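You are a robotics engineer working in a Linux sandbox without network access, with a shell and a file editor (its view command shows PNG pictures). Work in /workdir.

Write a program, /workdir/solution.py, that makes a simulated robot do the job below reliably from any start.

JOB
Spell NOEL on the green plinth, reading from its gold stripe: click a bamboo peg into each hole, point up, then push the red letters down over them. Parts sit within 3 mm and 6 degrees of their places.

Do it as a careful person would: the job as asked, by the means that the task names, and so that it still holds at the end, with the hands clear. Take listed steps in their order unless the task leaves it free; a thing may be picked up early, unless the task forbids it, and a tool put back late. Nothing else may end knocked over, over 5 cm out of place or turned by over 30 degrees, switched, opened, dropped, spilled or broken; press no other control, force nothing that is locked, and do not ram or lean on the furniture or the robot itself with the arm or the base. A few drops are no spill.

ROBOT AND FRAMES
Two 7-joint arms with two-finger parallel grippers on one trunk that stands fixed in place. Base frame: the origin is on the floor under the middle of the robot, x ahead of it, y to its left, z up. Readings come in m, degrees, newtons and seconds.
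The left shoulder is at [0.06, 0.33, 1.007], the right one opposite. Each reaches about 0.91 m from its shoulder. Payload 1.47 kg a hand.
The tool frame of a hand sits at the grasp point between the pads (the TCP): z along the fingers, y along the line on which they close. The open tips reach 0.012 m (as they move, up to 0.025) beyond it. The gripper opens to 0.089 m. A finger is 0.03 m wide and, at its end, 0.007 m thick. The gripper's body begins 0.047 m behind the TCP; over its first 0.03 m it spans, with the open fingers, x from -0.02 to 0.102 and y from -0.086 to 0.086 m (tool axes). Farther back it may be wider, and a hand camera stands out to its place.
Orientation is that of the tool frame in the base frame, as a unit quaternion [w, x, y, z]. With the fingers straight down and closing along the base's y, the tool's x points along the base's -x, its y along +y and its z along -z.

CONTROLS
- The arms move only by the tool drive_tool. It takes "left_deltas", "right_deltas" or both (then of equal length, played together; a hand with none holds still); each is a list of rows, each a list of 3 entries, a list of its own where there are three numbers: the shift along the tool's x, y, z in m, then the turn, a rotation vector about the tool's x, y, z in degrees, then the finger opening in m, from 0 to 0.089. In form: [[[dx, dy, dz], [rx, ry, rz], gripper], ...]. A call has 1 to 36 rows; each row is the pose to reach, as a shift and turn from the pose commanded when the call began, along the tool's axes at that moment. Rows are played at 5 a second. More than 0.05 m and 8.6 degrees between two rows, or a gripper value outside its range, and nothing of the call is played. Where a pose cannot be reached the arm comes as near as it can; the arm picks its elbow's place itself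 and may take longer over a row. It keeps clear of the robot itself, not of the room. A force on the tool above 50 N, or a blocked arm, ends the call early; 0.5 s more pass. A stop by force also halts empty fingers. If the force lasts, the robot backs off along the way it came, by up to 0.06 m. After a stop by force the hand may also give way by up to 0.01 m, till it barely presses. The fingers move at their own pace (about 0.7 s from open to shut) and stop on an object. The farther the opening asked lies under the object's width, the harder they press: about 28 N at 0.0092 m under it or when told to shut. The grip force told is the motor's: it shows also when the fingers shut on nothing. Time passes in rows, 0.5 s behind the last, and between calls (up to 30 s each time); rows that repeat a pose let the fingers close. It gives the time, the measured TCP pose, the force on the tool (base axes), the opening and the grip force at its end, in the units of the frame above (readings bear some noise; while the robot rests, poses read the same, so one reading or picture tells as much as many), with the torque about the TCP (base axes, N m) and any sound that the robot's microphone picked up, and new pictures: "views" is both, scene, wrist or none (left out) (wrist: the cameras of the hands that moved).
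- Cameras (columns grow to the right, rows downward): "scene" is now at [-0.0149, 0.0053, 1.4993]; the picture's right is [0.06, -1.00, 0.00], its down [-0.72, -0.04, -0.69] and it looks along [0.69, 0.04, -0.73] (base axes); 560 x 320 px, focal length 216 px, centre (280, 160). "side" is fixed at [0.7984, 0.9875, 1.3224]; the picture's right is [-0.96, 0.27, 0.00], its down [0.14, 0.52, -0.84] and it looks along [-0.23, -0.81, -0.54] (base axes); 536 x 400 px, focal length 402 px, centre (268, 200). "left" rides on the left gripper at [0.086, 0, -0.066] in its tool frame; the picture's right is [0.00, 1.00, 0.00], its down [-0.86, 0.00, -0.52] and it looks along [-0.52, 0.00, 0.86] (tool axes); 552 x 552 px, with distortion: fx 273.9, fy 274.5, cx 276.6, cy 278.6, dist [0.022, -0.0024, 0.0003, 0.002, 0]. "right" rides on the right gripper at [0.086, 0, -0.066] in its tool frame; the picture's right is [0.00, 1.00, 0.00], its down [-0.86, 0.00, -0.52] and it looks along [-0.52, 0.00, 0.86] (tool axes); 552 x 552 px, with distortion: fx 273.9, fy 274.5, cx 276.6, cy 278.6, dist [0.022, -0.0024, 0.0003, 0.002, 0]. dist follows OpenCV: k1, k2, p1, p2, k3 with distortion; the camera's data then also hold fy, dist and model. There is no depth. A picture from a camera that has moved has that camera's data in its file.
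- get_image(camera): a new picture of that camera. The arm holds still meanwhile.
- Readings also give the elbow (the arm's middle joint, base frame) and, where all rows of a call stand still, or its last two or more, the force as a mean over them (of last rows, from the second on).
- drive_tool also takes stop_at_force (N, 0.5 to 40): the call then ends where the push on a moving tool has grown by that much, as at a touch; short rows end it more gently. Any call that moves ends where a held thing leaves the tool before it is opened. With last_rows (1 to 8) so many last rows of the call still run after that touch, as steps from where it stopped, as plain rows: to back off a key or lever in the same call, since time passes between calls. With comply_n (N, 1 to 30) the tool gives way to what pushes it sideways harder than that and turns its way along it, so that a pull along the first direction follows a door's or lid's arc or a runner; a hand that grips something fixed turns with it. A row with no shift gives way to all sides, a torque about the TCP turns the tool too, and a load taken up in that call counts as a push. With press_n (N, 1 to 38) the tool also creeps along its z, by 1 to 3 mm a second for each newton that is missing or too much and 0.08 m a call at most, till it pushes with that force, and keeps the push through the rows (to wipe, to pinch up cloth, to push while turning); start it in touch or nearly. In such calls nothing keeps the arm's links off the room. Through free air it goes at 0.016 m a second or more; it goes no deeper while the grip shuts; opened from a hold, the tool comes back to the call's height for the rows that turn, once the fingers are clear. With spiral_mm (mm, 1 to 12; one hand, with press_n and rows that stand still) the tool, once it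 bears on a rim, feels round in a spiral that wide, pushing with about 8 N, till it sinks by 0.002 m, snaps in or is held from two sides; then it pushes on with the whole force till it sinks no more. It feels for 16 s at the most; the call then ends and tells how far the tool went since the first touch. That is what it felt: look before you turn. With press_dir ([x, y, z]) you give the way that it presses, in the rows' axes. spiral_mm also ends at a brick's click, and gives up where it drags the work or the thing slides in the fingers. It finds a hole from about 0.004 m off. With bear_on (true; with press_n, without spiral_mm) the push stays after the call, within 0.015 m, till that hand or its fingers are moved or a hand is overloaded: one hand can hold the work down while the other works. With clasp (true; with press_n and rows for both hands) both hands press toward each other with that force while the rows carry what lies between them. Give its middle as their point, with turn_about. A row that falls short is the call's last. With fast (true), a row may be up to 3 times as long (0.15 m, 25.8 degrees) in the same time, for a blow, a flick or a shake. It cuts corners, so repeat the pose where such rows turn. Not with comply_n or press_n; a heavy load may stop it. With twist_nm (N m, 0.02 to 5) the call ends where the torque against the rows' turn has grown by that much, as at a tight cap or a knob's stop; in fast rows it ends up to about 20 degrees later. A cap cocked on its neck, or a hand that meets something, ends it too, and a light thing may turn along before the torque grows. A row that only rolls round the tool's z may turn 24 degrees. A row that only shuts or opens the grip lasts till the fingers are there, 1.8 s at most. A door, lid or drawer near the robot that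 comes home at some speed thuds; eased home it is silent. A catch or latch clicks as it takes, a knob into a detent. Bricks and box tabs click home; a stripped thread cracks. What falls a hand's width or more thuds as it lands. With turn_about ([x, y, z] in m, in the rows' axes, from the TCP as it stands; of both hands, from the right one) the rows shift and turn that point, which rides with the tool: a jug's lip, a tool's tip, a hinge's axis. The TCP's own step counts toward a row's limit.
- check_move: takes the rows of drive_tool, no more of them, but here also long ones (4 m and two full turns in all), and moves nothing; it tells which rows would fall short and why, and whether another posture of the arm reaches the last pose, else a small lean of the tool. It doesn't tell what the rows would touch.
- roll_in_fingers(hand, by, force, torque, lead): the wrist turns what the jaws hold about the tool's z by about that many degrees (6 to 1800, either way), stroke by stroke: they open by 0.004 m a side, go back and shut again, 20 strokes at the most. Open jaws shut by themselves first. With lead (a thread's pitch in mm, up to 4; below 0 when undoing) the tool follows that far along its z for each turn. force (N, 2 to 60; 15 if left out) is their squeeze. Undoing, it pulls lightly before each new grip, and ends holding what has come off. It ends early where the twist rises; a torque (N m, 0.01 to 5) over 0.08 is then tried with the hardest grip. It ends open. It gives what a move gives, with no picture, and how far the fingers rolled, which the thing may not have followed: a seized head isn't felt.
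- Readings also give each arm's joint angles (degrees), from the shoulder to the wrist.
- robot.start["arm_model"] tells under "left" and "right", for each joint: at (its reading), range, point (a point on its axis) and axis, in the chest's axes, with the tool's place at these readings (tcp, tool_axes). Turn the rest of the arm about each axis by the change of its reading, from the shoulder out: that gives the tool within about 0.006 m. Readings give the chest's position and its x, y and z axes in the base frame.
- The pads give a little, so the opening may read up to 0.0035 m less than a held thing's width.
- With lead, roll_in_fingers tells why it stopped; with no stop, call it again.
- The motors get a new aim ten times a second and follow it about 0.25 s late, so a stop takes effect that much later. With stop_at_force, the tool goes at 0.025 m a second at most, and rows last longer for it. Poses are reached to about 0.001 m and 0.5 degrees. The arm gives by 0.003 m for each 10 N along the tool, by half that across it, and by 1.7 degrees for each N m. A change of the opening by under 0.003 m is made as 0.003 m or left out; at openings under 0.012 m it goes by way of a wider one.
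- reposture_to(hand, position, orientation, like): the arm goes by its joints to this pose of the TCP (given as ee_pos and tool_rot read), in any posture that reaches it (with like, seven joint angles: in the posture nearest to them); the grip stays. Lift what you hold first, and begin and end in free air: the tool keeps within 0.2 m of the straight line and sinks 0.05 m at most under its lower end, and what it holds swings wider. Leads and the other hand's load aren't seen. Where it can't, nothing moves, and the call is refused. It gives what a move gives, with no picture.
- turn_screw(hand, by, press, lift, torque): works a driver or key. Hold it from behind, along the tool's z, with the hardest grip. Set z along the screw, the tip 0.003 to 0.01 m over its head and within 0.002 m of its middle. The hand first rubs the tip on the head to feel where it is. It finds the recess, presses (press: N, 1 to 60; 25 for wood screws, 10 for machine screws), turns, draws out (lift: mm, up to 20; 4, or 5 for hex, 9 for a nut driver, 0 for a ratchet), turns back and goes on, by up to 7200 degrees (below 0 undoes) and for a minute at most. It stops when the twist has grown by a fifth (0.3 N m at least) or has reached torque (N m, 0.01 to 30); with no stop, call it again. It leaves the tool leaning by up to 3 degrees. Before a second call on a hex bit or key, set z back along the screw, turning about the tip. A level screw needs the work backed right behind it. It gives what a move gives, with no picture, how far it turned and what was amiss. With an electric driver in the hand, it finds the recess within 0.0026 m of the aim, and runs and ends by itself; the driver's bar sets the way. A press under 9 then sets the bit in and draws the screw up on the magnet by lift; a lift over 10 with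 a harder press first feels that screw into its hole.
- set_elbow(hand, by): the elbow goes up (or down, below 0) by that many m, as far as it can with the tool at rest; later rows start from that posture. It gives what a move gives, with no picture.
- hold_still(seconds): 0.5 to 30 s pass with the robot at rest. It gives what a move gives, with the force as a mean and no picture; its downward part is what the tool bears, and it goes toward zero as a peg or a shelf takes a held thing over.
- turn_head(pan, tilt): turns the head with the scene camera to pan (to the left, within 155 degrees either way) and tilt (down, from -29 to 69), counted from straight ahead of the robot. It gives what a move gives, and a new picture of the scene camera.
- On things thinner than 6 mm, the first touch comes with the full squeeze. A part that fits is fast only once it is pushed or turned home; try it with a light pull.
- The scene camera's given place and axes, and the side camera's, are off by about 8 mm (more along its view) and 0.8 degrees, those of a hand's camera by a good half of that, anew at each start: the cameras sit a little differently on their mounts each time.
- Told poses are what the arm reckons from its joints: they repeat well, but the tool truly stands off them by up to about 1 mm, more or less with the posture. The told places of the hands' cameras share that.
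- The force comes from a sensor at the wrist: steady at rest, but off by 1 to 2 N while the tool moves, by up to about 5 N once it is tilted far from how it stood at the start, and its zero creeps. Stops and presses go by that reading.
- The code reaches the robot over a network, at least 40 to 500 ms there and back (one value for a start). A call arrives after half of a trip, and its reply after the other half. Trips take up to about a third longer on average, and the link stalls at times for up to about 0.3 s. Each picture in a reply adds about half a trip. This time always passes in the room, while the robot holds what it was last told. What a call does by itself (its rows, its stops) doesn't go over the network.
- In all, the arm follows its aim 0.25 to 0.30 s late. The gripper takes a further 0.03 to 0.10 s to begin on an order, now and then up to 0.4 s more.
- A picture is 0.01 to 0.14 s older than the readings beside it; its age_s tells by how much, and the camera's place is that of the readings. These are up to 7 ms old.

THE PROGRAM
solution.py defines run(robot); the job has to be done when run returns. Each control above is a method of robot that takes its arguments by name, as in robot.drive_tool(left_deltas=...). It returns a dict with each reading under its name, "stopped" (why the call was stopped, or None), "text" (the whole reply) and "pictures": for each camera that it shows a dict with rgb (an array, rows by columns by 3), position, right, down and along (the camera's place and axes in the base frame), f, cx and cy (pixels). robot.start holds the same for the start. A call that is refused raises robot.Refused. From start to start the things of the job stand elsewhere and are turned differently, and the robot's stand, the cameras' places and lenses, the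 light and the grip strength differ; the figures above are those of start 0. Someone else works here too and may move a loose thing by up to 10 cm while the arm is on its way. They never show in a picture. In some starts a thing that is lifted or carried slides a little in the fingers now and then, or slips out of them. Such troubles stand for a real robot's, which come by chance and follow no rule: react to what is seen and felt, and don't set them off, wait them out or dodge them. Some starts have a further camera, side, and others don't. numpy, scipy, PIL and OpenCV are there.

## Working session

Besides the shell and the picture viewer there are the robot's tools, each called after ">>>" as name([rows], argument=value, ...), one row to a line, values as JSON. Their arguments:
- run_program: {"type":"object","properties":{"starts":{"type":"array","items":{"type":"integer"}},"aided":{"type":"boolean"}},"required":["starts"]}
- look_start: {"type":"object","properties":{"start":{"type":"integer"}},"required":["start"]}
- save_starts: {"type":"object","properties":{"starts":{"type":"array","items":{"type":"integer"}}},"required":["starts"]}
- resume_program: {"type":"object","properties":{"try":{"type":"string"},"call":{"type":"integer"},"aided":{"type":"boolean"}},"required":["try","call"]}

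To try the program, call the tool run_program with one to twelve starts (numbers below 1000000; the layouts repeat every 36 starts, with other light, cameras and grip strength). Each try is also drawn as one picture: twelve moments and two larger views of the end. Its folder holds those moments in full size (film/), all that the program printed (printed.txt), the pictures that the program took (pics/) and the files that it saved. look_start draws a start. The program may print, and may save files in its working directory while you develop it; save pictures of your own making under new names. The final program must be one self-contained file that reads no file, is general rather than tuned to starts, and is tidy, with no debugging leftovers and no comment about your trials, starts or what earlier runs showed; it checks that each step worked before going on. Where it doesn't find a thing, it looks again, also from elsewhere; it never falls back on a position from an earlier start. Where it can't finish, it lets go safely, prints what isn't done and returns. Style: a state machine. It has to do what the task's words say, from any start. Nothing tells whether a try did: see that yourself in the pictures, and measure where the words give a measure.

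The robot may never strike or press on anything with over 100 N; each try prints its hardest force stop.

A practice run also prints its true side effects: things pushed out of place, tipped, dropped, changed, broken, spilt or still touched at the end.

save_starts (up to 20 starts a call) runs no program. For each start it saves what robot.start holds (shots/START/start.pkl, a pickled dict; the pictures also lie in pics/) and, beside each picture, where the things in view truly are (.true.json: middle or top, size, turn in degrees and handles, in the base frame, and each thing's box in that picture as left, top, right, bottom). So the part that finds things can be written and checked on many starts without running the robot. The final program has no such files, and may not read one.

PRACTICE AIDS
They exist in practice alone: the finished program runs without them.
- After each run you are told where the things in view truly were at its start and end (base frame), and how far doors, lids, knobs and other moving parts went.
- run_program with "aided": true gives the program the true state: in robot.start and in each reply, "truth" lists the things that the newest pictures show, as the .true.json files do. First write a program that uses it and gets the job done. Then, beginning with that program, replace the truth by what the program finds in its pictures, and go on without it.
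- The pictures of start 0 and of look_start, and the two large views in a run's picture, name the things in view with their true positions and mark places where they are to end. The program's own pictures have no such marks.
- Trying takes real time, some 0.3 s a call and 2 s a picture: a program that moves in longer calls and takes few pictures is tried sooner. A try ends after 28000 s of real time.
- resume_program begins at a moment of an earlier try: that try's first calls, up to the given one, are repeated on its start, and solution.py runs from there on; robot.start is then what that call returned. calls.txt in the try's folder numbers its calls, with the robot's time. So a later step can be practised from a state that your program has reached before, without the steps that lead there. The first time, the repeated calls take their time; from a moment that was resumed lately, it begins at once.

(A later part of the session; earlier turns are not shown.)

```bash
cd /workdir; sed -n 290,330p src/j_job.py; cat src/b_arm.py
```

```text
        for shape, frame in sorted(scene.letters.items(), key=lambda pair: gap(pair[1])):
            if shape not in scene.seated and gap(frame) < 0.2 and self.may_try((shape, 'aside'), 3):
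                yield shape, scene.plan_aside(shape, suits=lambda place: gap(place) > gap(frame) + 0.04)[1]

    def letter_plans(self):
        """The letter that is easiest to seat comes first."""
        scene = self.scene
        for shape in set(scene.letters) - scene.seated:
            if self.is_seated(shape):
                scene.seated.add(shape)
        loose = [shape for shape in LETTERS if shape in scene.letters and shape not in scene.seated]
        for staging in (False, True):
            plans = [(*scene.plan_letter(shape, staging), shape) for shape in loose]
            for cost, move, shape in sorted(plans, key=lambda plan: plan[0]):
                if staging or cost < 2 * Planner.REGRASP:
                    yield shape, move

    def replan_in_hand(self, grasp):
        """Go on with the thing as it now sits in the fingers."""
        scene, thing, held = self.scene, self.thing, (self.move.arm, grasp)
        scene.put(thing, self.move.arm.commanded @ inverse(grasp.tool))
        if isinstance(thing, Peg):
            wanted = [hole for hole in scene.open_holes if hole == self.move.target.hole]
            move = scene.plan_peg(thing, wanted, held)[1] or scene.plan_peg(thing, scene.open_holes, held)[1]
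        else:
            move = self.pegs_inspected and scene.plan_letter(thing, True, held)[1] or scene.plan_aside(thing, held)[1]
        if not move:
            print(f'There is no way on with the {thing.name} as it sits in the fingers.')
            return State.PUT_AWAY
        self.move = move
        self.eyes.post_observer(move)
        return State.CARRY

    # ------------------------------------------------------------------------ moving things

    def blame(self, tool):
        self.scene.blamed.append((self.move.arm, tool))

    def approach(self):
        """Bring the open hand before the thing, and see that the thing is still there."""
        scene, move, arm, thing = self.scene, self.move, self.move.arm, self.thing
# ---------------------------------------------------------------------------- the arms

class Kinematics:
    """The arm model, for many postures (rows of seven angles in radians) at once."""

    ARM_LENGTH, WRIST_OFFSET, HAND_LENGTH = 0.649, 0.076, 0.247

    def __init__(self, model, chest):
        self.at = np.radians(model['at'])
        self.limits = np.radians(np.array(model['range']) + [7, -7]).T
        self.points = np.array(model['point']) + chest
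        self.axes = unit(np.array(model['axis']))
        self.tool = pose(np.array(model['tcp']) + chest,
                         Rotation.from_matrix(np.array(model['tool_axes']).T).as_matrix())
        self.cross = np.array([np.cross(np.eye(3), axis) for axis in self.axes])
        self.shoulder = self.points[0]

    def forward(self, postures):
        """The tool's pose, and a point on each joint's axis with that axis."""
        angles = (postures - self.at)[..., None, None]
        turns = np.eye(3) + np.sin(angles) * self.cross + (1 - np.cos(angles)) * (self.cross @ self.cross)
        rotation, shift, points, axes = np.tile(np.eye(3), (len(postures), 1, 1)), 0, [], []
        for joint in range(7):
            points.append(rotation @ self.points[joint] + shift)
            axes.append(rotation @ self.axes[joint])
            rotation = rotation @ turns[:, joint]
            shift = points[-1] - rotation @ self.points[joint]
        return pose(shift, rotation) @ self.tool, np.stack(points, 1), np.stack(axes, 1)

    def solve(self, goal, postures, rounds):
        """Postures moved toward the goal, and how far each of them stays off it."""
        for round_ in range(rounds + 1):
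            tool, points, axes = self.forward(postures)
            error = np.hstack([goal[:3, 3] - tool[:, :3, 3],
                               0.3 * np.radians(turn_of(goal @ inverse(tool)))])
            miss = np.linalg.norm(error, axis=1)
            if round_ == rounds or miss.max() < 0.3 * MM:
                return postures, miss
            slope = np.concatenate([np.cross(axes, tool[:, None, :3, 3] - points), 0.3 * axes], 2)
            normal = np.swapaxes(slope, 1, 2) @ slope + 2e-4 * np.eye(6)
            step = (slope @ np.linalg.solve(normal, error[..., None]))[..., 0]
            step *= np.minimum(1, 0.4 / (np.abs(step).max(1, keepdims=True) + 1e-9))
            postures = np.clip(postures + step, *self.limits)

    def strain(self, postures):
        """How far postures are from an easy one with the elbow up."""
        elbow_drop = 0.3 + self.shoulder[2] - self.forward(postures)[1][:, 3, 2]
        return (4 * elbow_drop + 20 * np.maximum(0, elbow_drop - 0.22) + 0.15 * (postures[:, [0, 2, 4]] ** 2).sum(1)
                + 2 * np.maximum(0, 0.3 - postures[:, 5]) + 2 * np.maximum(0, np.abs(postures[:, 6]) - 2.7))

    def postures_for(self, goal):
        """Up to six postures with the elbow up that reach the goal, the easiest first."""
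        facing = math.radians(heading_of(goal[:3, 3] - self.shoulder)) * self.axes[0, 2]
        seeds = [[facing + 0.6 * lean, 0.5, -lean, 1.4, wrist, 1.1, roll]
                 for lean in (-0.7, 0, 0.7) for wrist in (-1, 0, 1) for roll in (-2.3, 0, 2.3)]
        postures, miss = self.solve(goal, np.array(seeds), 25)
        strain, kept = self.strain(postures), []
        for index in np.argsort(strain):
            if miss[index] < MM and strain[index] < 3 and len(kept) < 6 \
                    and all(np.abs(postures[index] - other).max() > 0.3 for other in kept):
                kept.append(postures[index])
        return np.reshape(kept, (-1, 7))

    def follow(self, postures, path):
        """The postures along a path, from each of those that can follow it without a jump."""
        trails = np.array(postures)[:, None]
        rolls = self.roll(np.concatenate([self.forward(trails[:1, 0])[0], path]))
        if np.abs(np.diff(rolls)).max(initial=0) > 180:
            return trails[:0]
        for goal in path:
            if len(trails):
                moved, miss = self.solve(goal, trails[:, -1], 5)
                good = (miss < 2 * MM) & (np.abs(moved - trails[:, -1]).max(1) < 0.6)
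                trails = np.concatenate([trails, moved[:, None]], 1)[good]
        return trails

    def links(self, posture):
        """Shoulder, elbow, wrist, the back of the hand and the TCP."""
        tool, joints, _ = self.forward(posture.reshape(1, 7))
        return np.vstack([joints[0, [0, 3, 4]], apply(tool[0], [[0, 0, -self.HAND_LENGTH], [0, 0, 0]])])

    def shoulder_from_wrist(self, tools):
        """Where the shoulder lies from the back of the hand, along the tool's axes."""
        return np.einsum('...i,...ij->...j', self.shoulder - tools[..., :3, 3], tools[..., :3, :3]) \
            + Z * self.HAND_LENGTH

    def spare_reach(self, tools):
        """By how much the arm could be shorter and still reach these poses."""
        x, y, z = np.moveaxis(self.shoulder_from_wrist(tools), -1, 0)
        return self.ARM_LENGTH - np.hypot(z, np.hypot(x, y) - self.WRIST_OFFSET)

    def roll(self, tools):
        """About the angle of the last joint; its stops lie where the camera faces the shoulder."""
        return heading_of(-self.shoulder_from_wrist(tools))

    def effort(self, tools):
        """A rough cost of holding these poses; infinite for those out of reach."""
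        spare, tilt = self.spare_reach(tools), slant_of(-tools[..., :3, 2])
        bend = slant_of(-unit(self.shoulder_from_wrist(tools)))
        cost = ((tilt / 60) ** 2 + 1.5 * np.clip(1 - spare / 0.04, 0, 1) ** 2
                + np.clip((np.abs(self.roll(tools)) - 150) / 20, 0, 2) + np.clip((50 - bend) / 20, 0, 2))
        return np.where((spare > 0.004) & (tilt < 77), cost, np.inf)

    def within_reach(self, tool, spare=0.02):
        """The pose, drawn level toward the shoulder as far as is needed to reach it."""
        inward = unit((self.shoulder - tool[:3, 3]) * [1, 1, 0])
        tools = pose(np.arange(0, 0.3, 0.005)[:, None] * inward) @ tool
        return tools[np.argmax(self.spare_reach(tools) >= spare)]


class Arm:
    """One arm: its readings, its commanded pose and the calls that move it."""

    def __init__(self, robot, readings, side):
        self.robot, self.readings, self.side = robot, readings, side
        self.outward = 1 if side == 'left' else -1
        self.model = Kinematics(readings['arm_model'][side], np.array(readings['chest position']))
        self.commanded, self.opening = self.tool, WIDE_OPEN
        self.mount_error = np.eye(4)
        self.board_yellow = 0.32

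    def read(self, name):
        return self.readings[f'{self.side}_{name}']

    @property
    def tool(self):
        w, x, y, z = self.read('tool_rot')
        return pose(self.read('ee_pos'), Rotation.from_quat([x, y, z, w]).as_matrix())

    @property
    def posture(self):
        return np.radians([self.read('joint angles')])

    @property
    def width(self):
        return self.read('grip_width')

    @property
    def links(self):
        return self.model.links(self.posture)

    def rows(self, path):
        steps = inverse(self.commanded) @ path
        return [[shift.tolist(), turn.tolist(), float(self.opening)]
                for shift, turn in zip(steps[:, :3, 3], turn_of(steps))]

    def drive(self, path, touching=False, **options):
        """Play a path of tool poses; the reply of the last call tells whether it was stopped."""
        for first in range(0, len(path), 36):
            part = np.asarray(path[first:first + 36])
            reply = self.robot.drive_tool(**{f'{self.side}_deltas': self.rows(part)}, **options)
            self.readings.update(reply)
            self.commanded = part[-1]
            if reply['stopped'] or 'press_n' in options:
                self.commanded = self.tool
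                return reply
        distance, angle = apart(self.commanded, self.tool)
        if not touching and (distance > 2 * MM or angle > 1.5):
            self.readings.update(self.robot.hold_still(seconds=0.5))
            distance, angle = apart(self.commanded, self.tool)
            if distance > 2 * MM or angle > 1.5:
                self.commanded = self.tool
        return reply

    def move(self, path, **options):
        """Play a path through free air, and make sure that the tool has come to its end."""
        reply = self.drive([*path, path[-1]], **options)
        if not reply['stopped'] and not self.is_at(path[-1], 1.5 * MM):
            reply = self.drive(glide(self.commanded, path[-1]))
        if reply['stopped'] or not self.is_at(path[-1], 6 * MM):
            raise Trouble(f"the {self.side} hand did not get there ({reply['stopped'] or 'out of reach'})")

    def can_follow(self, path):
        """Ask the robot whether the hand would get along a path."""
        picked = np.unique(np.linspace(0, len(path) - 1, 36).round().astype(int))
        reply = self.robot.check_move(**{f'{self.side}_deltas': self.rows(np.asarray(path)[picked])})
        return f'{self.side} hand would fall short' not in reply

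    def move_to(self, goal, step=0.03, **options):
        self.move(glide(self.commanded, goal, step=step), **options)

    def touch_down(self, goal, force):
        """Go slowly straight down to a goal, or until the push has grown by a force."""
        above = raised(goal, self.commanded[2, 3] - goal[2, 3])
        return self.drive([*glide(above, goal, step=1.2 * MM), goal], touching=True, stop_at_force=force)

    def is_at(self, goal, tolerance):
        distance, angle = apart(goal, self.tool)
        return distance < tolerance and angle < tolerance / MM

    def open_to(self, opening):
        if opening != self.opening:
            self.opening = opening
            self.drive([self.commanded] * 2, touching=True)

    def reposture(self, goal, posture):
        """Go by the joints; False if the robot finds no way."""
        x, y, z, w = Rotation.from_matrix(goal[:3, :3]).as_quat()
        try:
            reply = self.robot.reposture_to(hand=self.side, position=goal[:3, 3].tolist(),
                                            orientation=[w, x, y, z], like=np.degrees(posture).tolist())
        except self.robot.Refused:
            return False
        self.readings.update(reply)
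        self.commanded = goal if self.is_at(goal, 2 * MM) and not reply['stopped'] else self.tool
        return self.is_at(goal, 0.01)
```

```bash
cd /workdir; cat src/h_plans.py
```

```text
# ---------------------------------------------------------------------------- grasps

@dataclass(eq=False)
class Grasp:
    """A way to hold a thing."""

    tool: np.ndarray       # in the thing's frame
    span: float            # the thing's size between the pads
    width: float           # what is left of it in the grip
    opening: float         # for coming and leaving
    run_up: float          # from where the hand comes, back along the fingers
    cost: float
    seats: bool = True     # whether the thing can be pushed home in it

    @property
    def body(self):
        """The room that the hand needs to come, shut and leave."""
        return swept_hand(round(self.opening, 3), round(self.width, 3))


@functools.lru_cache(None)
def swept_hand(opening, width):
    return np.vstack([hand_points(width), hand_points(opening), hand_points(opening)[::2] - Z * 0.03])


FOAM_SQUASH = 0.585
PAD_HALF_WIDTH, PAD_LENGTH, PALM = 0.015, 0.042, 0.043


def letter_grasps_from(shape, closing, fingers):
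    """The best few grasps of a letter for a direction of closing and of the fingers."""
    turn = np.c_[np.cross(closing, fingers), closing, fingers]
    across, between, deep = (shape.surface @ turn).T
    ahead, options = np.flatnonzero(np.abs(fingers) > 0.01), []
    for aside in np.linspace(-48, 48, 25) * MM:
        corners = (aside + np.array([[-1], [1]]) * PAD_HALF_WIDTH) * turn[ahead, 0] * np.sign(fingers[ahead])
        inside_far_faces = ((LETTER_SIZE[ahead] / 2 - 4 * MM - corners) / np.abs(fingers[ahead])).min()
        for tip in min(inside_far_faces, deep.min() + PALM + 0.025) - np.array([0, 0.012, 0.024]):
            lane = (np.abs(across - aside) < PAD_HALF_WIDTH + 5 * MM) & (deep < tip + 5 * MM)
            pads = (np.abs(across - aside) < PAD_HALF_WIDTH) & (np.abs(deep - tip + PAD_LENGTH / 2) < PAD_LENGTH / 2)
            if pads.any():
                low, high = between[lane].min(), between[lane].max()
                area = min((between[pads] < low + MM).sum(), (between[pads] > high - MM).sum()) * 2.5 ** 2
                width = FOAM_SQUASH * (high - low)
                tool = pose(turn @ [aside, (low + high) / 2, tip - finger_reach(width)], turn)
                lever = np.hypot(across[pads].mean() - across.mean(), deep[pads].mean() - deep.mean())
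                cost = 1.5 * max(0, 1 - area / 800) + lever / 0.1 + 5 * max(0, tip - deep.min() - 0.05)
                if area > 300:
                    options.append(Grasp(tool, high - low, width, min(high - low + 0.022, WIDE_OPEN),
                                         tip - deep.min() + 0.02, cost, seats=closing is Y))
    kept = []
    for grasp in sorted(options, key=lambda option: option.cost):
        if len(kept) < 3 and all(apart(grasp.tool, other.tool)[0] > 0.02 for other in kept):
            kept.append(grasp)
    return kept


@functools.lru_cache(None)
def letter_grasps(shape):
    """Grasps by the faces and by the sides.  The latter squash the holes out of their places."""
    grasps = [grasp for closing in (Y, X) for angle in range(0, 360, 15)
              for grasp in letter_grasps_from(shape, closing, rot(closing, angle) @ -Z)]
    return grasps + [replace(grasp, tool=grasp.tool @ pose(rotation=rot(Z, 180))) for grasp in grasps]


def peg_grasp(tilt, corner, side, cost):
    """A grasp with the tool tilted from the peg's axis, and one corner of the pads at a given place."""
    turn = pointing(0, tilt)
    width = 2 * PEG_RADIUS
    tool = pose(corner - turn @ [side * PAD_HALF_WIDTH, 0, finger_reach(width)], turn)
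    return Grasp(tool, width, width, 0.024, 0.035, cost)


def peg_grasps(peg):
    """A standing peg is taken by its top; a lying one near its point, or across its middle to move it.

    With a positive tilt the hand's camera sees the foot from the side.
    """
    if peg.standing:
        depth = 16 if peg.hole is None else 13
        return [peg_grasp(sign * tilt, np.array([sign * aside, 0, -depth]) * MM, sign, cost + 1.2 * (sign < 0))
                for sign in (1, -1) for tilt, aside, cost in ((30, 0, 0.1), (15, -7, 0), (0, -10, 0.6), (42, 0, 0.5))]
    return [peg_grasp(tilt, np.array([3.3, 0, -depth]) * MM, -1, cost)
            for tilt, depth, cost in ((30, 11.5, 0), (37, 10, 0.5), (45, 8.5, 1.5))] \
        + [replace(peg_grasp(sign * tilt, np.array([sign * 3.3, 0, -depth]) * MM, sign * side, cost), seats=False)
           for sign in (1, -1) for tilt, depth, side, cost in ((90, 4, -1, 0), (75, 10, -1, 0.3), (55, 16, -1, 0.5),
                                                               (105, 28, 1, 0.3), (125, 22, 1, 0.5))]


# ---------------------------------------------------------------------------- plans

@dataclass(eq=False)
class Place:
    """A pose of a thing, with the shifts from it by which the thing is brought or taken away."""

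    frame: np.ndarray
    way: list
    cost: float = 0.0
    exacting: bool = False     # only for grasps that can push the thing home
    home: bool = False
    hole: int = None           # for a peg, the hole that it goes into


@dataclass(eq=False)
class Move:
    """One arm takes a thing from one place to another."""

    arm: Arm
    grasp: Grasp
    source: Place
    target: Place
    carry: np.ndarray = None
    trail: np.ndarray = None   # the arm's postures on the whole way

    @property
    def pick(self):
        return self.source.frame @ self.grasp.tool

    @property
    def drop(self):
        return self.target.frame @ self.grasp.tool

    @property
    def ready(self):
        return backed(self.pick, self.grasp.run_up)

    @property
    def way_out(self):
        return [pose(shift) @ self.pick for shift in (0 * Z, *self.source.way)]

    @property
    def way_in(self):
        return [pose(shift) @ self.drop for shift in (*self.target.way[::-1], 0 * Z)]

    @property
    def path(self):
        return [*glide_through([self.ready, *self.way_out]), *self.carry,
                *glide_through([*self.way_in, backed(self.drop, self.grasp.run_up)])]


def glide_through(tools, step=0.03):
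    return [row for start, end in itertools.pairwise(tools) for row in glide(start, end, step=step)]


class Planner:
    """Finds the cheapest chain of moves that takes a thing to a goal, by way of resting places.

    Costs begin as rough guesses; only those on the cheapest chain are looked into more closely.
    """

    REGRASP = 2.0

    def __init__(self, arms, solid, grasps, sources, stages, goals, obstacles, clutter, blamed):
        self.arms, self.solid, self.grasps, self.places = arms, solid, grasps, [*sources, *stages, *goals]
        self.sources, self.stages, self.goals = np.split(
            np.arange(len(self.places)), np.cumsum([len(sources), len(stages)]))
        self.obstacles, self.clutter = obstacles, clutter
        self.everything = Relief(np.maximum(obstacles.heights, clutter.heights))
        self.frames = np.array([place.frame for place in self.places])
        self.tools = self.frames[:, None] @ np.array([grasp.tool for grasp in grasps])
        self.costs = np.array([self.rough_costs(arm, blamed) for arm in arms])
        self.cleared, self.rehearsed, self.holder = set(), {}, None

    def rough_costs(self, arm, blamed):
        """For each place and grasp; poses at which this arm has had trouble cost more."""
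        run_ups = pose(-Z * np.array([[grasp.run_up] for grasp in self.grasps]))
        costs = np.maximum(arm.model.effort(self.tools), arm.model.effort(self.tools @ run_ups))
        costs += np.add.outer([place.cost for place in self.places], [grasp.cost / 2 for grasp in self.grasps])
        costs[np.outer([place.exacting for place in self.places], [not g.seats for g in self.grasps])] = np.inf
        for culprit, tool in blamed:
            costs += 1.5 * (culprit is arm) * (np.abs(self.tools - tool) @ [1, 1, 1, 8] < 0.25).all(-1)
        distances, angles = apart(arm.commanded, self.tools[self.sources].reshape(-1, 4, 4))
        costs[self.sources] += (0.6 * distances + angles / 400).reshape(len(self.sources), -1)
        return costs

    def begin_in_hand(self, arm):
        """The thing is in that arm's hand already, in the first of the grasps."""
        self.holder = arm
        self.costs[:, self.sources] = np.inf
        self.costs[self.arms.index(arm), self.sources, 0] = 0
        self.cleared.update(self.sources)

    def cheapest_chain(self):
        """Its cost, and its moves as the numbers of an arm, two places and a grasp."""
        to_go = np.full(len(self.places), np.inf)
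        to_go[self.goals] = 0
        for _ in range(2):
            onward = (self.costs + to_go[:, None]).min(1, keepdims=True)
            to_go[self.stages] = (self.costs[:, self.stages] + onward).min((0, 2), initial=np.inf) + self.REGRASP
        total, chain, here = 0.0, [], self.sources
        while here[0] not in self.goals:
            there = np.flatnonzero(to_go < to_go[here[0]])
            grasps = np.flatnonzero(np.isfinite(self.costs[:, here]).any((0, 1)))
            if not len(grasps):
                return np.inf, []
            costs = self.costs[..., grasps]
            haul = np.abs(self.frames[here, None] - self.frames[there]).sum(2) @ [0.07, 0.07, 0.07, 0.8]
            steps = costs[:, here, None] + costs[:, None, there] + (haul + to_go[there])[..., None]
            if not np.isfinite(steps.min()):
                return np.inf, []
            arm, source, target, grasp = np.unravel_index(steps.argmin(), steps.shape)
            total += steps.min() - to_go[there[target]] + self.REGRASP * bool(chain)
            chain.append((arm, here[source], there[target], grasps[grasp]))
            here = there[target:target + 1]
        return total, chain

    def clear(self, place):
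        """Strike out the grasps for which there is no room at a place, and mark the tight ones."""
        self.cleared.add(place)
        for index in np.flatnonzero(np.isfinite(self.costs[:, place]).any(0)):
            points = apply(self.tools[place, index], self.grasps[index].body)
            points = points[points[:, 2] < self.frames[place, 2, 3] + 0.16]
            touching, tight, cluttered = ((points[:, 2] < relief.under(points, berth) + gap).sum()
                                          for relief, berth, gap in ((self.obstacles, 2 * MM, 0.4 * MM),
                                                                     (self.obstacles, 8 * MM, 2.5 * MM),
                                                                     (self.clutter, 4 * MM, 0)))
            self.costs[:, place, index] += np.inf if touching else (tight > 0) + 0.5 * math.sqrt(cluttered)

    def rehearse(self, arm, source, target, grasp):
        """The move with a route and the postures for it; None if there are none."""
        move = Move(self.arms[arm], self.grasps[grasp], self.places[source], self.places[target])
        model, holding = move.arm.model, self.holder is not None and source in self.sources
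        hand = hand_points(round(move.grasp.width, 3))
        body = np.vstack([hand, apply(inverse(move.grasp.tool), self.solid.sparse)])
        for way in (move.way_out[1:], move.way_in[:-1]):
            if len(way) > 1 and self.obstacles.headroom(np.array(glide_through(way, 0.01)), body, 0.004).min() < 0:
                return None
        postures = move.arm.posture if holding else model.postures_for(move.ready)
        postures = postures[np.argsort(model.strain(postures) + np.abs(postures - move.arm.posture).max(1))]
        start, end = move.way_out[-1], move.way_in[0]
        near = apart(start, end)[0] < 3 * MM and apart(start, end)[1] < 3
        for move.carry in [glide(start, end)] if near else routes(move.arm, start, end, body, self.everything):
            skipped = len(glide(move.ready, move.pick)) * holding
            trails = model.follow(postures, move.path[skipped:])
            if len(trails):
                move.trail = trails[0]
                return move
        return None

    def plan(self):
        """The cost of the cheapest chain that stands a closer look, and its first move."""
        while len(self.rehearsed) < 60:
            cost, chain = self.cheapest_chain()
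            if not chain:
                break
            unseen = {place for step in chain for place in step[1:3]} - self.cleared
            for place in unseen:
                self.clear(place)
            if not unseen and all(self.works(step) for step in chain):
                return cost, self.rehearsed[chain[0]]
        return np.inf, None

    def works(self, step):
        """Whether a move stands its rehearsal; if not, its two ends get dearer, and at last are struck out."""
        arm, source, target, grasp = step
        again = step in self.rehearsed
        if not again:
            self.rehearsed[step] = self.rehearse(*step)
        if self.rehearsed[step] is None:
            self.costs[arm, source, grasp] += 0.25
            self.costs[arm, target, grasp] += np.inf if again else 0.5
        return self.rehearsed[step] is not None
```

```bash
cd /workdir; cat src/i_scene.py
```

```text
# ---------------------------------------------------------------------------- what is known of the table

class Scene:
    """Where the plinth, the letters and the pegs are, and where they can be put."""

    def __init__(self, arms):
        self.arms, self.plinth = arms, None
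        self.letters, self.seated, self.pegs = {}, set(), []
        self.lost = dict.fromkeys(LETTERS)      # letters to look for, and where they were last
        self.peg_last_seen = None
        self.kit = self.clutter = Relief(0.0)
        self.blamed = []                        # arms and tool poses at which something went wrong

    @property
    def top(self):
        return self.plinth[2, 3]

    def set_plinth(self, plinth):
        self.plinth, self.kit = plinth, kit_relief(plinth)

    def local(self, points):
        return apply(inverse(self.plinth), points)

    def seats(self, shape):
        """The poses in which a letter reads right; the O does either way round."""
        return [self.plinth @ shape.seat @ turn for turn in shape.look_alikes if turn[2, 2] > 0]

    def things(self, kind, without=None):
        pairs = self.letters.items() if kind is Shape else [(peg, peg.frame) for peg in self.pegs]
        return [pair for pair in pairs if pair[0] is not without]

    def frame_of(self, thing):
        return thing.frame if isinstance(thing, Peg) else self.letters[thing]

    def put(self, thing, frame):
        if isinstance(thing, Peg):
            thing.frame = frame
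        else:
            self.letters[thing] = frame
            self.lost.pop(thing, None)

    def lose(self, thing):
        if isinstance(thing, Peg):
            self.pegs.remove(thing)
            self.peg_last_seen = thing.frame[:3, 3]
        else:
            self.lost[thing] = self.letters.pop(thing)[:3, 3]
            self.seated.discard(thing)

    def obstacles(self, without=None):
        """The kit with the things on it; a letter that is lost might stand anywhere."""
        top = USUAL_TOP if self.plinth is None else self.top
        ground = Relief(top + BOARD + LETTER_SIZE[2] + 0.005) if self.lost else self.kit
        return ground.plus([apply(frame, thing.surface) for kind in (Shape, Peg)
                            for thing, frame in self.things(kind, without)])

    def relief(self, without=None):
        return Relief(np.maximum(self.obstacles(without).heights, self.clutter.heights))

    def evidence(self, views, thing):
        return Evidence(views, 'bamboo' if isinstance(thing, Peg) else 'red', self.things(type(thing), thing))

    @property
    def open_holes(self):
        return [hole for hole in range(len(HOLES)) if all(peg.hole != hole for peg in self.pegs)]

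    def free_spots(self, without):
        """Points on the ends of the board, those with the most room around them first."""
        spots = apply(self.plinth, [[side * x, y, BOARD] for side in (1, -1) for x in (0.24, 0.28, 0.32)
                                    for y in (-0.125, -0.08, -0.035, 0.01)])
        obstacles = self.obstacles(without)
        room = sum(obstacles.under(spots, berth) < self.top + BOARD + MM for berth in (0.03, 0.045, 0.06, 0.08))
        return [spots[index] for index in np.argsort(-room, kind='stable') if room[index]]

    def resting_places(self, shape, rests, ends_only=False):
        """Free places on the board for a letter, in each of some ways of resting."""
        spots = [(side * x, y) for side in (1, -1) for x in (235, 280, 325) for y in (-125, -80, -35, 10)]
        spots += [] if ends_only else [(x, -76) for x in range(-180, 181, 60)]
        obstacles, places = self.obstacles(shape), []
        for rest, yaw in itertools.product(rests, range(0, 360, 30)):
            height = np.abs(rest[2]) @ LETTER_SIZE / 2
            frames = pose([[x * MM, y * MM, BOARD + height] for x, y in spots], rot(Z, yaw) @ rest)
            for frame in frames:
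                points = apply(frame, shape.sparse)
                if (kit_levels(points * [1.015, 1.04, 1]) == BOARD).all():
                    points = apply(self.plinth, points)
                    if obstacles.under(points, 0.012).max() < self.top + BOARD + MM:
                        crowded = obstacles.under(points, 0.04).max() > self.top + 0.005
                        places.append(Place(self.plinth @ frame, [0.025 * Z], 0.2 * crowded))
        return places

    def way_to_seat(self, shape):
        """Ways from a seat with their costs; between seated neighbours a letter comes from the front."""
        above, front = 0.032 * Z, -0.062 * self.plinth[:3, 1]
        number = LETTERS.index(shape)
        if self.seated & set(LETTERS[max(number - 1, 0):number] + LETTERS[number + 1:number + 2]):
            return [([above, above + front], 0.0), ([above], 0.8)]
        return [([above], 0.0)]

    def letter_sources(self, shape):
        """A standing letter may be taken with a little lean: it tips into the grip."""
        frame = self.letters[shape]
        x, y, z = self.local(frame[:3, 3])
        if abs(x) < 0.2 and abs(y) < 0.04 and z > 0.045:
            ways = self.way_to_seat(shape)
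        else:
            ways = [([0.025 * Z], 0.0)]
        leans = (0, 5, -5, 10, -10) if abs(frame[2, 2]) > 0.98 else (0,)
        pivot = pose(Z * 0.02 * np.sign(frame[2, 2]))
        return [Place(frame @ pivot @ pose(rotation=rot(X, lean)) @ inverse(pivot), way, cost + abs(lean) / 8,
                      exacting=lean != 0) for lean in leans for way, cost in ways]

    def letter_goals(self, shape):
        """Where the arm is too short for the upright letter, its top leans toward the reader."""
        return [Place(self.plinth @ pose(rotation=rot(X, lean)) @ inverse(self.plinth) @ seat, way,
                      cost + 1.5 * (lean / 5) ** 1.5, exacting=True, home=True)
                for seat in self.seats(shape) for lean in (0, 5, 10) for way, cost in self.way_to_seat(shape)]

    def plan(self, thing, grasps, sources, stages, goals, held):
        """The cost and the first move of a plan; `held` is the arm and the grasp that have the thing already."""
        if not goals:
            return np.inf, None
        if held:
            arm, grasp = held
            grasps, sources = [grasp, *grasps], [Place(arm.commanded @ inverse(grasp.tool), [])]
        planner = Planner(self.arms, thing, grasps, sources, stages, goals,
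                          self.obstacles(thing), self.clutter, self.blamed)
        if held:
            planner.begin_in_hand(arm)
        return planner.plan()

    def plan_letter(self, shape, staging, held=None):
        """To the letter's seat; with `staging`, by way of the board if that is easier."""
        upward = self.letters[shape][2, :3]
        rests = [np.eye(3), *(rest for rest in RESTS[2:] if rest[2] @ upward > 0.5 or upward[2] < -0.5)]
        stages = self.resting_places(shape, rests) if staging else []
        return self.plan(shape, letter_grasps(shape), self.letter_sources(shape), stages, self.letter_goals(shape), held)

    def plan_aside(self, shape, held=None, suits=lambda frame: True):
        """To an end of the board, upright if that can be."""
        nearest = max(RESTS, key=lambda rest: rest[2] @ self.letters[shape][2, :3])
        goals = self.resting_places(shape, [np.eye(3)], ends_only=True)
        if nearest is not RESTS[0]:
            goals += [replace(place, cost=place.cost + 2) for place in self.resting_places(shape, [nearest], True)]
        goals = [goal for goal in goals if suits(goal.frame)]
        return self.plan(shape, letter_grasps(shape), self.letter_sources(shape), [], goals, held)

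    def in_hole(self, hole, depth=HOLE_DEPTH):
        """The pose of a peg that stands so deep in a hole."""
        return self.plinth @ pose(HOLES[hole] + Z * (PEG_LENGTH - depth))

    def plan_peg(self, peg, holes, held=None):
        """Into one of the holes; a grasp that reaches too far down the peg sets it in part of the way."""
        turns = [pose(rotation=rot(Z, heading)) for heading in range(0, 360, 15)]
        if peg.hole is not None:
            up = (peg.frame[2, 3] - self.in_hole(peg.hole)[2, 3]) * Z
            sources = [Place(pose(up) @ self.in_hole(peg.hole) @ turn, []) for turn in turns]
            goals = [Place(self.in_hole(peg.hole) @ turn, [up], home=True, hole=peg.hole) for turn in turns]
            return self.plan(peg, peg_grasps(peg), sources, [], goals, held)
        if peg.standing:
            sources, stages = [Place(peg.frame @ turn, [0.022 * Z]) for turn in turns], []
        else:
            sources = [Place(pose(peg.frame[:3, 3], turn), [0.03 * Z]) for turn in lying_turns(peg.frame[:3, 2])]
            stages = [Place(pose(spot + turn[:, 2] * PEG_LENGTH / 2 + Z * PEG_RADIUS, turn), [0.03 * Z], 0.5)
                      for spot in self.free_spots(peg)[:10] for heading in range(0, 360, 30)
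                      for turn in lying_turns(rot(Z, heading) @ X)]
        goals = [Place(self.in_hole(hole, depth) @ turn, [(depth + 0.012) * Z], cost, True, cost == 0, hole)
                 for hole in holes for turn in turns
                 for depth, cost in ((HOLE_DEPTH, 0), (0.012, 3), (0.009, 3.5), (0.006, 4.5))]
        return self.plan(peg, peg_grasps(peg), sources, stages, goals, held)


class Eyes:
    """Takes pictures, and puts the hand cameras where they are needed."""

    ELBOW_ROOM = 0.23

    def __init__(self, robot, readings, scene):
        self.robot, self.readings, self.scene, self.arms = robot, readings, scene, scene.arms
        self.views = []                         # the pictures since anything last moved

    def other(self, arm):
        return self.arms[arm is self.arms[0]]

    def nearer_arm(self, target):
        return min(self.arms, key=lambda arm: np.linalg.norm(arm.model.shoulder - target))

    def picture(self, arm):
        self.readings.update(self.robot.get_image(camera=arm.side))
        self.views.append(View(self.readings['pictures'][arm.side], self.arms, arm))
        return self.views[-1]

    def go_to_view(self, arm, target, heading, pitch, distance, roll=None, keep_off=()):
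        """Aim a camera at a target from about this direction, clear of some postures of the other arm."""
        relief = self.scene.relief()
        for tool, posture in itertools.islice(viewpoints(arm, target, heading, pitch, distance, roll, relief), 4):
            links = arm.model.links(posture)
            if all(gap_between(links, chain) > self.ELBOW_ROOM for chain in keep_off):
                if not keep_off and gap_between(links, self.other(arm).links) < self.ELBOW_ROOM + 0.05:
                    self.park(self.other(arm))
                try:
                    arm.open_to(WIDE_OPEN)
                    travel(arm, tool, relief, posture)
                    return True
                except Trouble:
                    continue
        return False

    def look(self, arm, target, heading, pitch, distance, roll=None):
        """A picture of a target, or None; the heading counts outward from the shoulder's line to it."""
        heading = heading_of(target - arm.model.shoulder) + arm.outward * heading
        if self.go_to_view(arm, target, heading, pitch, distance, roll and roll * arm.outward):
            return self.picture(arm)
        return None

    def park(self, arm):
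        """Draw a hand back to its own side, with its camera on the table."""
        middle = self.scene.plinth[:3, 3] if self.scene.plinth is not None else np.array([0.7, 0.0, USUAL_TOP])
        sight = middle - [0.27, middle[1] + 0.42 * arm.outward, 1.08]
        if not self.go_to_view(arm, middle, heading_of(sight), 35, np.linalg.norm(sight), 0,
                               keep_off=[self.other(arm).links[:2]]):
            raise Trouble(f'the {arm.side} hand cannot be drawn back')

    def post_observer(self, move):
        """Put the idle hand out of a move's way, and if possible where it sees the move's end."""
        arm, target = self.other(move.arm), move.target.frame[:3, 3]
        chains = [move.arm.links, *(move.arm.model.links(posture) for posture in move.trail[::2])]
        sight = target - apply(arm.tool, CAMERA_PLACE)
        aimed = unit(sight) @ arm.tool[:3, :3] @ rot(Y, -CAMERA_AIM)[:, 2] > 0.87 and np.linalg.norm(sight) < 0.5
        clear = min(gap_between(arm.links, chain) for chain in chains) > self.ELBOW_ROOM
        if clear and arm.width > 0.08 and (aimed or move.target.hole is not None):
            return
        for heading, pitch, distance in ((40, 25, 0.33), (55, 25, 0.4), (55, 30, 0.5), (60, 30, 0.65)):
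            if move.target.hole is None and \
                    self.go_to_view(arm, target, -arm.outward * heading, pitch, distance, keep_off=chains):
                return
        self.park(arm)
```

```bash
cd /workdir; cat src/f_things.py | sed -n 130,310p; cat dev/o_press.py; cat dev/o_pegs.py
```

```text
                             for frame in space.guesses(shape, shape.all_turns) + guesses[:6]]
        chosen, leads = {}, {}
        while fits:
            evidence = Evidence(views, 'red', [*known, *chosen.items()])
            gains = np.array([favour * evidence.gain(shape, frame) for shape, frame, favour in fits])
            if gains.max() < 1e-3:
                break
            shape, frame, _ = fits[gains.argmax()]
            rivals = [gain for gain, (other, rival, _) in zip(gains, fits) if apart(frame, rival)[0] < 0.05
                      and not (other is shape and shape.alike(frame, rival, 0.012, 20))]
            chosen[shape], leads[shape] = frame, 1 - max(rivals, default=0) / gains.max()
            fits = [fit for fit, gain in zip(fits, gains) if fit[0] is not shape and gain > 1e-3]
        doubtful = {}
        for shape, frame in chosen.items():
            evidence = Evidence(views, 'red', [*known, *(pair for pair in chosen.items() if pair[0] is not shape)])
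            clear = evidence.fits(shape, frame, 0.06 if tumbled else 0.025) and leads[shape] > 0.025
            (sure if clear else doubtful)[shape] = frame
        if len(sure) == len(shapes):
            break
    return sure, doubtful


def hole_contrast(view, shape, frame, others):
    """How plainly the lower end of a letter at this pose shows holes; None if it isn't seen well."""
    sight = view.camera[:3, 3] - apply(frame, -Z * LETTER_SIZE[2] / 2)
    if -unit(sight) @ frame[:3, 2] < 0.5 or np.linalg.norm(sight) > 0.33:
        return None
    screen = silhouette(view, [pair for pair in others if view.depths(pair[1][:3, 3]) < view.depths(frame[:3, 3])])
    colour = cv2.GaussianBlur(view.rgb[..., 0] - view.rgb[..., 1], (0, 0), 0.7)
    patch, dips = level_grid(np.arange(-8, 9), np.arange(-10, 11), -52) * MM, []
    for hole in shape.holes:
        points = apply(frame, patch + X * (HOLES[hole, 0] - shape.seat[0, 3]))
        if view.sees(points).all() and (view.sample(view.red, points) > 0).mean() > 0.6 \
                and not view.sample(screen, points).any():
            shades = view.sample(colour, points)
            dips.append((1 - shades / ndimage.grey_closing(shades, 13).clip(5))[4:-4, 5:-5].max())
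    return np.mean(dips) if dips else None


# ---------------------------------------------------------------------------- the pegs

PEG_LENGTH, PEG_RADIUS, HOLE_DEPTH, RACK_SHOWING = 0.038, 0.004, 0.018, 0.026
RACK_HOLES = np.array([[x * MM, -0.12, -0.012] for x in range(-120, 121, 40)])
POINT = ((0, 0.7 * MM), (5.5 * MM, PEG_RADIUS))        # the radii of a peg's ends, going inward
FOOT = ((0, 3.3 * MM), (MM, PEG_RADIUS))


class Peg:
    """A peg; its frame has its origin at the point, and z away from the foot."""

    name, grain, least_area, foot = 'peg', 0.6 * MM, 4e-5, -Z * PEG_LENGTH

    def __init__(self, frame, rim=None, hole=None):
        self.frame, self.hole, self.clicked = frame, hole, False
        self.home = False                       # whether it is pressed in as far as it goes
        self.rim = rim                          # the level of the rack or plinth that it stands in
        self.ends_sure = rim is not None        # whether its point can't have been taken for its foot

    @property
    def tolerance(self):
        return 0.8 if self.clicked else 0.45

    @property
    def showing(self):
        return PEG_LENGTH if self.rim is None else np.clip(self.frame[2, 3] - self.rim, 0.01, PEG_LENGTH)

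    @property
    def pieces(self):
        ring = np.array([rot(Z, angle) @ X for angle in range(0, 360, 36)])
        return [np.vstack([ring * radius - Z * depth for depth, radius in (*POINT, (self.showing, PEG_RADIUS))])]

    @property
    def surface(self):
        return skin(block((-3, 3), (-3, 3), (-self.showing / MM, 0)), 0.002)

    sparse = surface

    @property
    def standing(self):
        return slant_of(self.frame[:3, 2]) < 25


PATTERN_STEP = 0.2 * MM
ALONG, ACROSS = np.mgrid[-30:31, -32:33] * PATTERN_STEP


def best_match(view, image, origin, axes, pattern, reach):
    """Slide a pattern over a plane through an origin: the point where it fits best, and how well."""
    middle = np.array(pattern.shape) // 2
    rows, columns = middle + np.rint(np.array(reach) / PATTERN_STEP).astype(int)
    grid = origin + PATTERN_STEP * np.moveaxis(np.mgrid[-rows:rows + 1, -columns:columns + 1], 0, 2) @ axes
    scores = cv2.matchTemplate(view.sample(image, grid), cv2.GaussianBlur(np.float32(pattern), (0, 0), 2),
                               cv2.TM_CCOEFF_NORMED)
    return grid[tuple(middle + np.unravel_index(scores.argmax(), scores.shape))], scores.max()


def locate_hole(view, near):
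    """The middle of an open hole of the plinth, and how well it shows."""
    green = view.rgb[..., 1]
    usual = np.median(view.sample(green, near + level_grid(*[np.arange(-12, 13) * MM] * 2, 0.0)))
    return best_match(view, np.minimum(green, 0.8 * usual), near, np.array([X, Y]),
                      np.hypot(ALONG, ACROSS) > 4.4 * MM, (0.008, 0.008))


def locate_end(view, end, inward, outline, reach):
    """A peg's end of some outline, sought across the line of sight, and how well it shows."""
    sight = unit(end - view.camera[:3, 3])
    across = unit(np.cross(sight, inward))
    along = np.cross(sight, across)
    depths = np.arange(0, 0.02, PATTERN_STEP)
    radii = np.hypot((ALONG[..., None] - depths * (along @ inward)) / max(abs(sight @ inward), 0.1), ACROSS[..., None])
    image = np.clip(view.yellow - view.carrier.board_yellow, 0.03, 0.2)
    return best_match(view, image, end, np.array([along, across]),
                      (radii < np.interp(depths, *zip(*outline))).any(-1), (reach, 3 * MM))


def lying_turns(axis):
    """The two orientations of a lying peg in which its y is level."""
    level = unit(np.cross(Z, axis))
    return np.c_[np.cross(level, axis), level, axis] @ np.array([np.eye(3), rot(Z, 180)])


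def peg_at(middle, axis):
    """The pose of a peg with this middle and this direction from its foot to its point."""
    return pose(middle + axis * PEG_LENGTH / 2, np.eye(3) if axis[2] > 0.999 else lying_turns(axis)[0])


def rests(frame, plinth):
    """Whether a peg at this pose bears on the table or the kit, without reaching into them."""
    line = apply(inverse(plinth) @ frame, np.linspace(0.1, 0.9, 9)[:, None] * Peg.foot)
    return 0 < (line[:, 2] - kit_levels(line)).min() < 2.2 * PEG_RADIUS


def yellow_lumps(evidence, plinth):
    """The middles and long axes of lumps on the table that look like bamboo from all sides."""
    grid = np.moveaxis(np.mgrid[-0.65:0.65:0.003, -0.25:0.3:0.003, TABLE + 0.003:0.04:0.003], 0, 3).astype(np.float32)
    heights = grid[..., 2] - kit_levels(grid[:, :, :1])
    free = np.flatnonzero((heights > 2 * MM) & (heights < PEG_LENGTH + 4 * MM))
    kept, votes = evidence.carve(apply(plinth, grid.reshape(-1, 3)[free]), 1)
    solid = np.zeros(grid.shape[:3], bool)
    solid.ravel()[free[kept[votes >= 2]]] = True
    labels, _ = ndimage.label(solid)
    for label, window in enumerate(ndimage.find_objects(labels), 1):
        inside = labels[window] == label
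        points = apply(plinth, grid[window][inside])
        if 15 < len(points) < 600 and heights[window][inside].min() < 0.009:
            yield points.mean(0), np.linalg.svd(points - points.mean(0), full_matrices=False)[2][0]


def find_pegs(views, known, plinth):
    """Pegs at rest that the views show beyond doubt, apart from the known ones; also places that are in doubt."""
    evidence = Evidence(views, 'bamboo', [(peg, peg.frame) for peg in known])
    found, doubtful = [], []
    for middle, axis in yellow_lumps(evidence, plinth):
        ground = middle * [1, 1, 0] + Z * (plinth[2, 3] + kit_levels(apply(inverse(plinth), middle)))
        peg, level = Peg(None), unit(axis * [1, 1, 0])
        fits = [(evidence.best(peg, [peg_at(place, axis)], hold), favour) for place, axis, hold, favour in (
            (ground + Z * PEG_RADIUS, level, AT_REST, 1.0), (ground + Z * PEG_LENGTH / 2, Z, AT_REST, 1.0),
            (middle, axis * np.sign(axis[2]), ANYHOW, 0.93))]
        peg.frame = max(fits, key=lambda fit: fit[1] * evidence.gain(peg, fit[0]) * rests(fit[0], plinth))[0]
        lead = 1 if peg.standing else sum(point_lead(view, peg) for view in views)
        if lead < 0:
            peg.frame = evidence.refine(peg, peg_at(apply(peg.frame, peg.foot / 2), -peg.frame[:3, 2]), AT_REST)
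        misfit = evidence.misfit(peg, peg.frame)
        if misfit is not None and misfit < 0.4 and rests(peg.frame, plinth):
            (found if misfit < 0.08 and abs(lead) > 0.04 else doubtful).append((misfit, peg))
    found, doubtful = (sorted(pairs, key=lambda pair: pair[0]) for pairs in (found, doubtful))
    return [peg for _, peg in found], [apply(peg.frame, peg.foot / 2) for _, peg in doubtful]


def point_lead(view, peg):
    """How much better a peg's ends fit as they are than changed round, if a view shows them near and from the side."""
    ends, axis = apply(peg.frame, [0 * Z, peg.foot]), peg.frame[:3, 2]
    sight = ends.mean(0) - view.camera[:3, 3]
    if np.linalg.norm(sight) > 0.25 or abs(unit(sight) @ axis) > 0.75 or not view.sees(ends).all():
        return 0.0
    scores = np.array([[locate_end(view, end, inward, outline, 5 * MM)[1] for outline in (POINT, FOOT)]
                       for end, inward in zip(ends, (-axis, axis))])
    return ((scores.max(1) > 0.8) * (scores @ [1, -1])) @ [1, -1]


PEGS_ONLY=True
_instrument=instrument
def instrument(job,tape,log):
    count=[zlib.crc32(tape.start['pictures']['scene']['rgb'].tobytes())%4]
    def press_peg(self=job):
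        arm, peg = self.move.arm, self.thing; k=count[0]%4; count[0]+=1
        down=(-arm.commanded[2,:3]).tolist(); t0=arm.tool; T0=self.readings['time_s']; f0=np.array(arm.read('contact_force'))
        goal=pose((arm.commanded-self.move.drop)[:3,3]*[1,1,0])@raised(self.move.drop,-.008)
        try:
            if k==0: reply=arm.drive([*glide(arm.commanded,goal,step=.001),goal,goal],touching=True,comply_n=1.5)
            if k==1: reply=arm.drive([arm.commanded]*10,press_n=20,comply_n=1.5,press_dir=down)
            if k==2: reply=arm.drive(glide(arm.commanded,raised(arm.commanded,-.006),step=.0005),press_n=20,comply_n=1.5,press_dir=down)
            if k==3: reply=arm.drive([arm.commanded]*10,press_n=20,spiral_mm=1,press_dir=down)
        except self.robot.Refused as e: reply={}; log('REFUSED',k,e)
        arm.commanded=arm.tool
        log(f"PRESS k{k} {'SNAP' if 'snap' in str(reply.get('heard')) else '----'} tilt {slant_of(-t0[:3,2]):.0f} from {(t0[2,3]-self.move.drop[2,3])*1e3:.0f} went",((arm.tool-t0)[:3,3]*1e3).round(1),'turn',turn_of(inverse(t0)@arm.tool).round(1),'F',(np.array(arm.read('contact_force'))-f0).round(1),f"{self.readings['time_s']-T0:.0f}s grip {arm.read('grasp_force')}",str(reply.get('stopped'))[11:70])
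        peg.clicked |= 'snap' in str(reply.get('heard'))
        peg.home = peg.clicked or not self.may_try(('press', peg.hole), 2)
        peg.frame = self.scene.in_hole(peg.hole, HOLE_DEPTH if peg.home else 0.013)
        self.pegs_inspected = True
        return State.LET_GO
    job.press_peg=press_peg; job.MOST_MOVES=16; job.MOST_SEARCHES=0
    _instrument(job,tape,log)
PEGS_ONLY=True
DROPS={True:(0.25,2),False:(0,0)}
_instrument=instrument
def instrument(job,tape,log):
    job.ENTRY_FORCE=(8,12)[zlib.crc32(tape.start['pictures']['scene']['rgb'].tobytes())%2]; log('ENTRY',job.ENTRY_FORCE)
    _instrument(job,tape,log)
```

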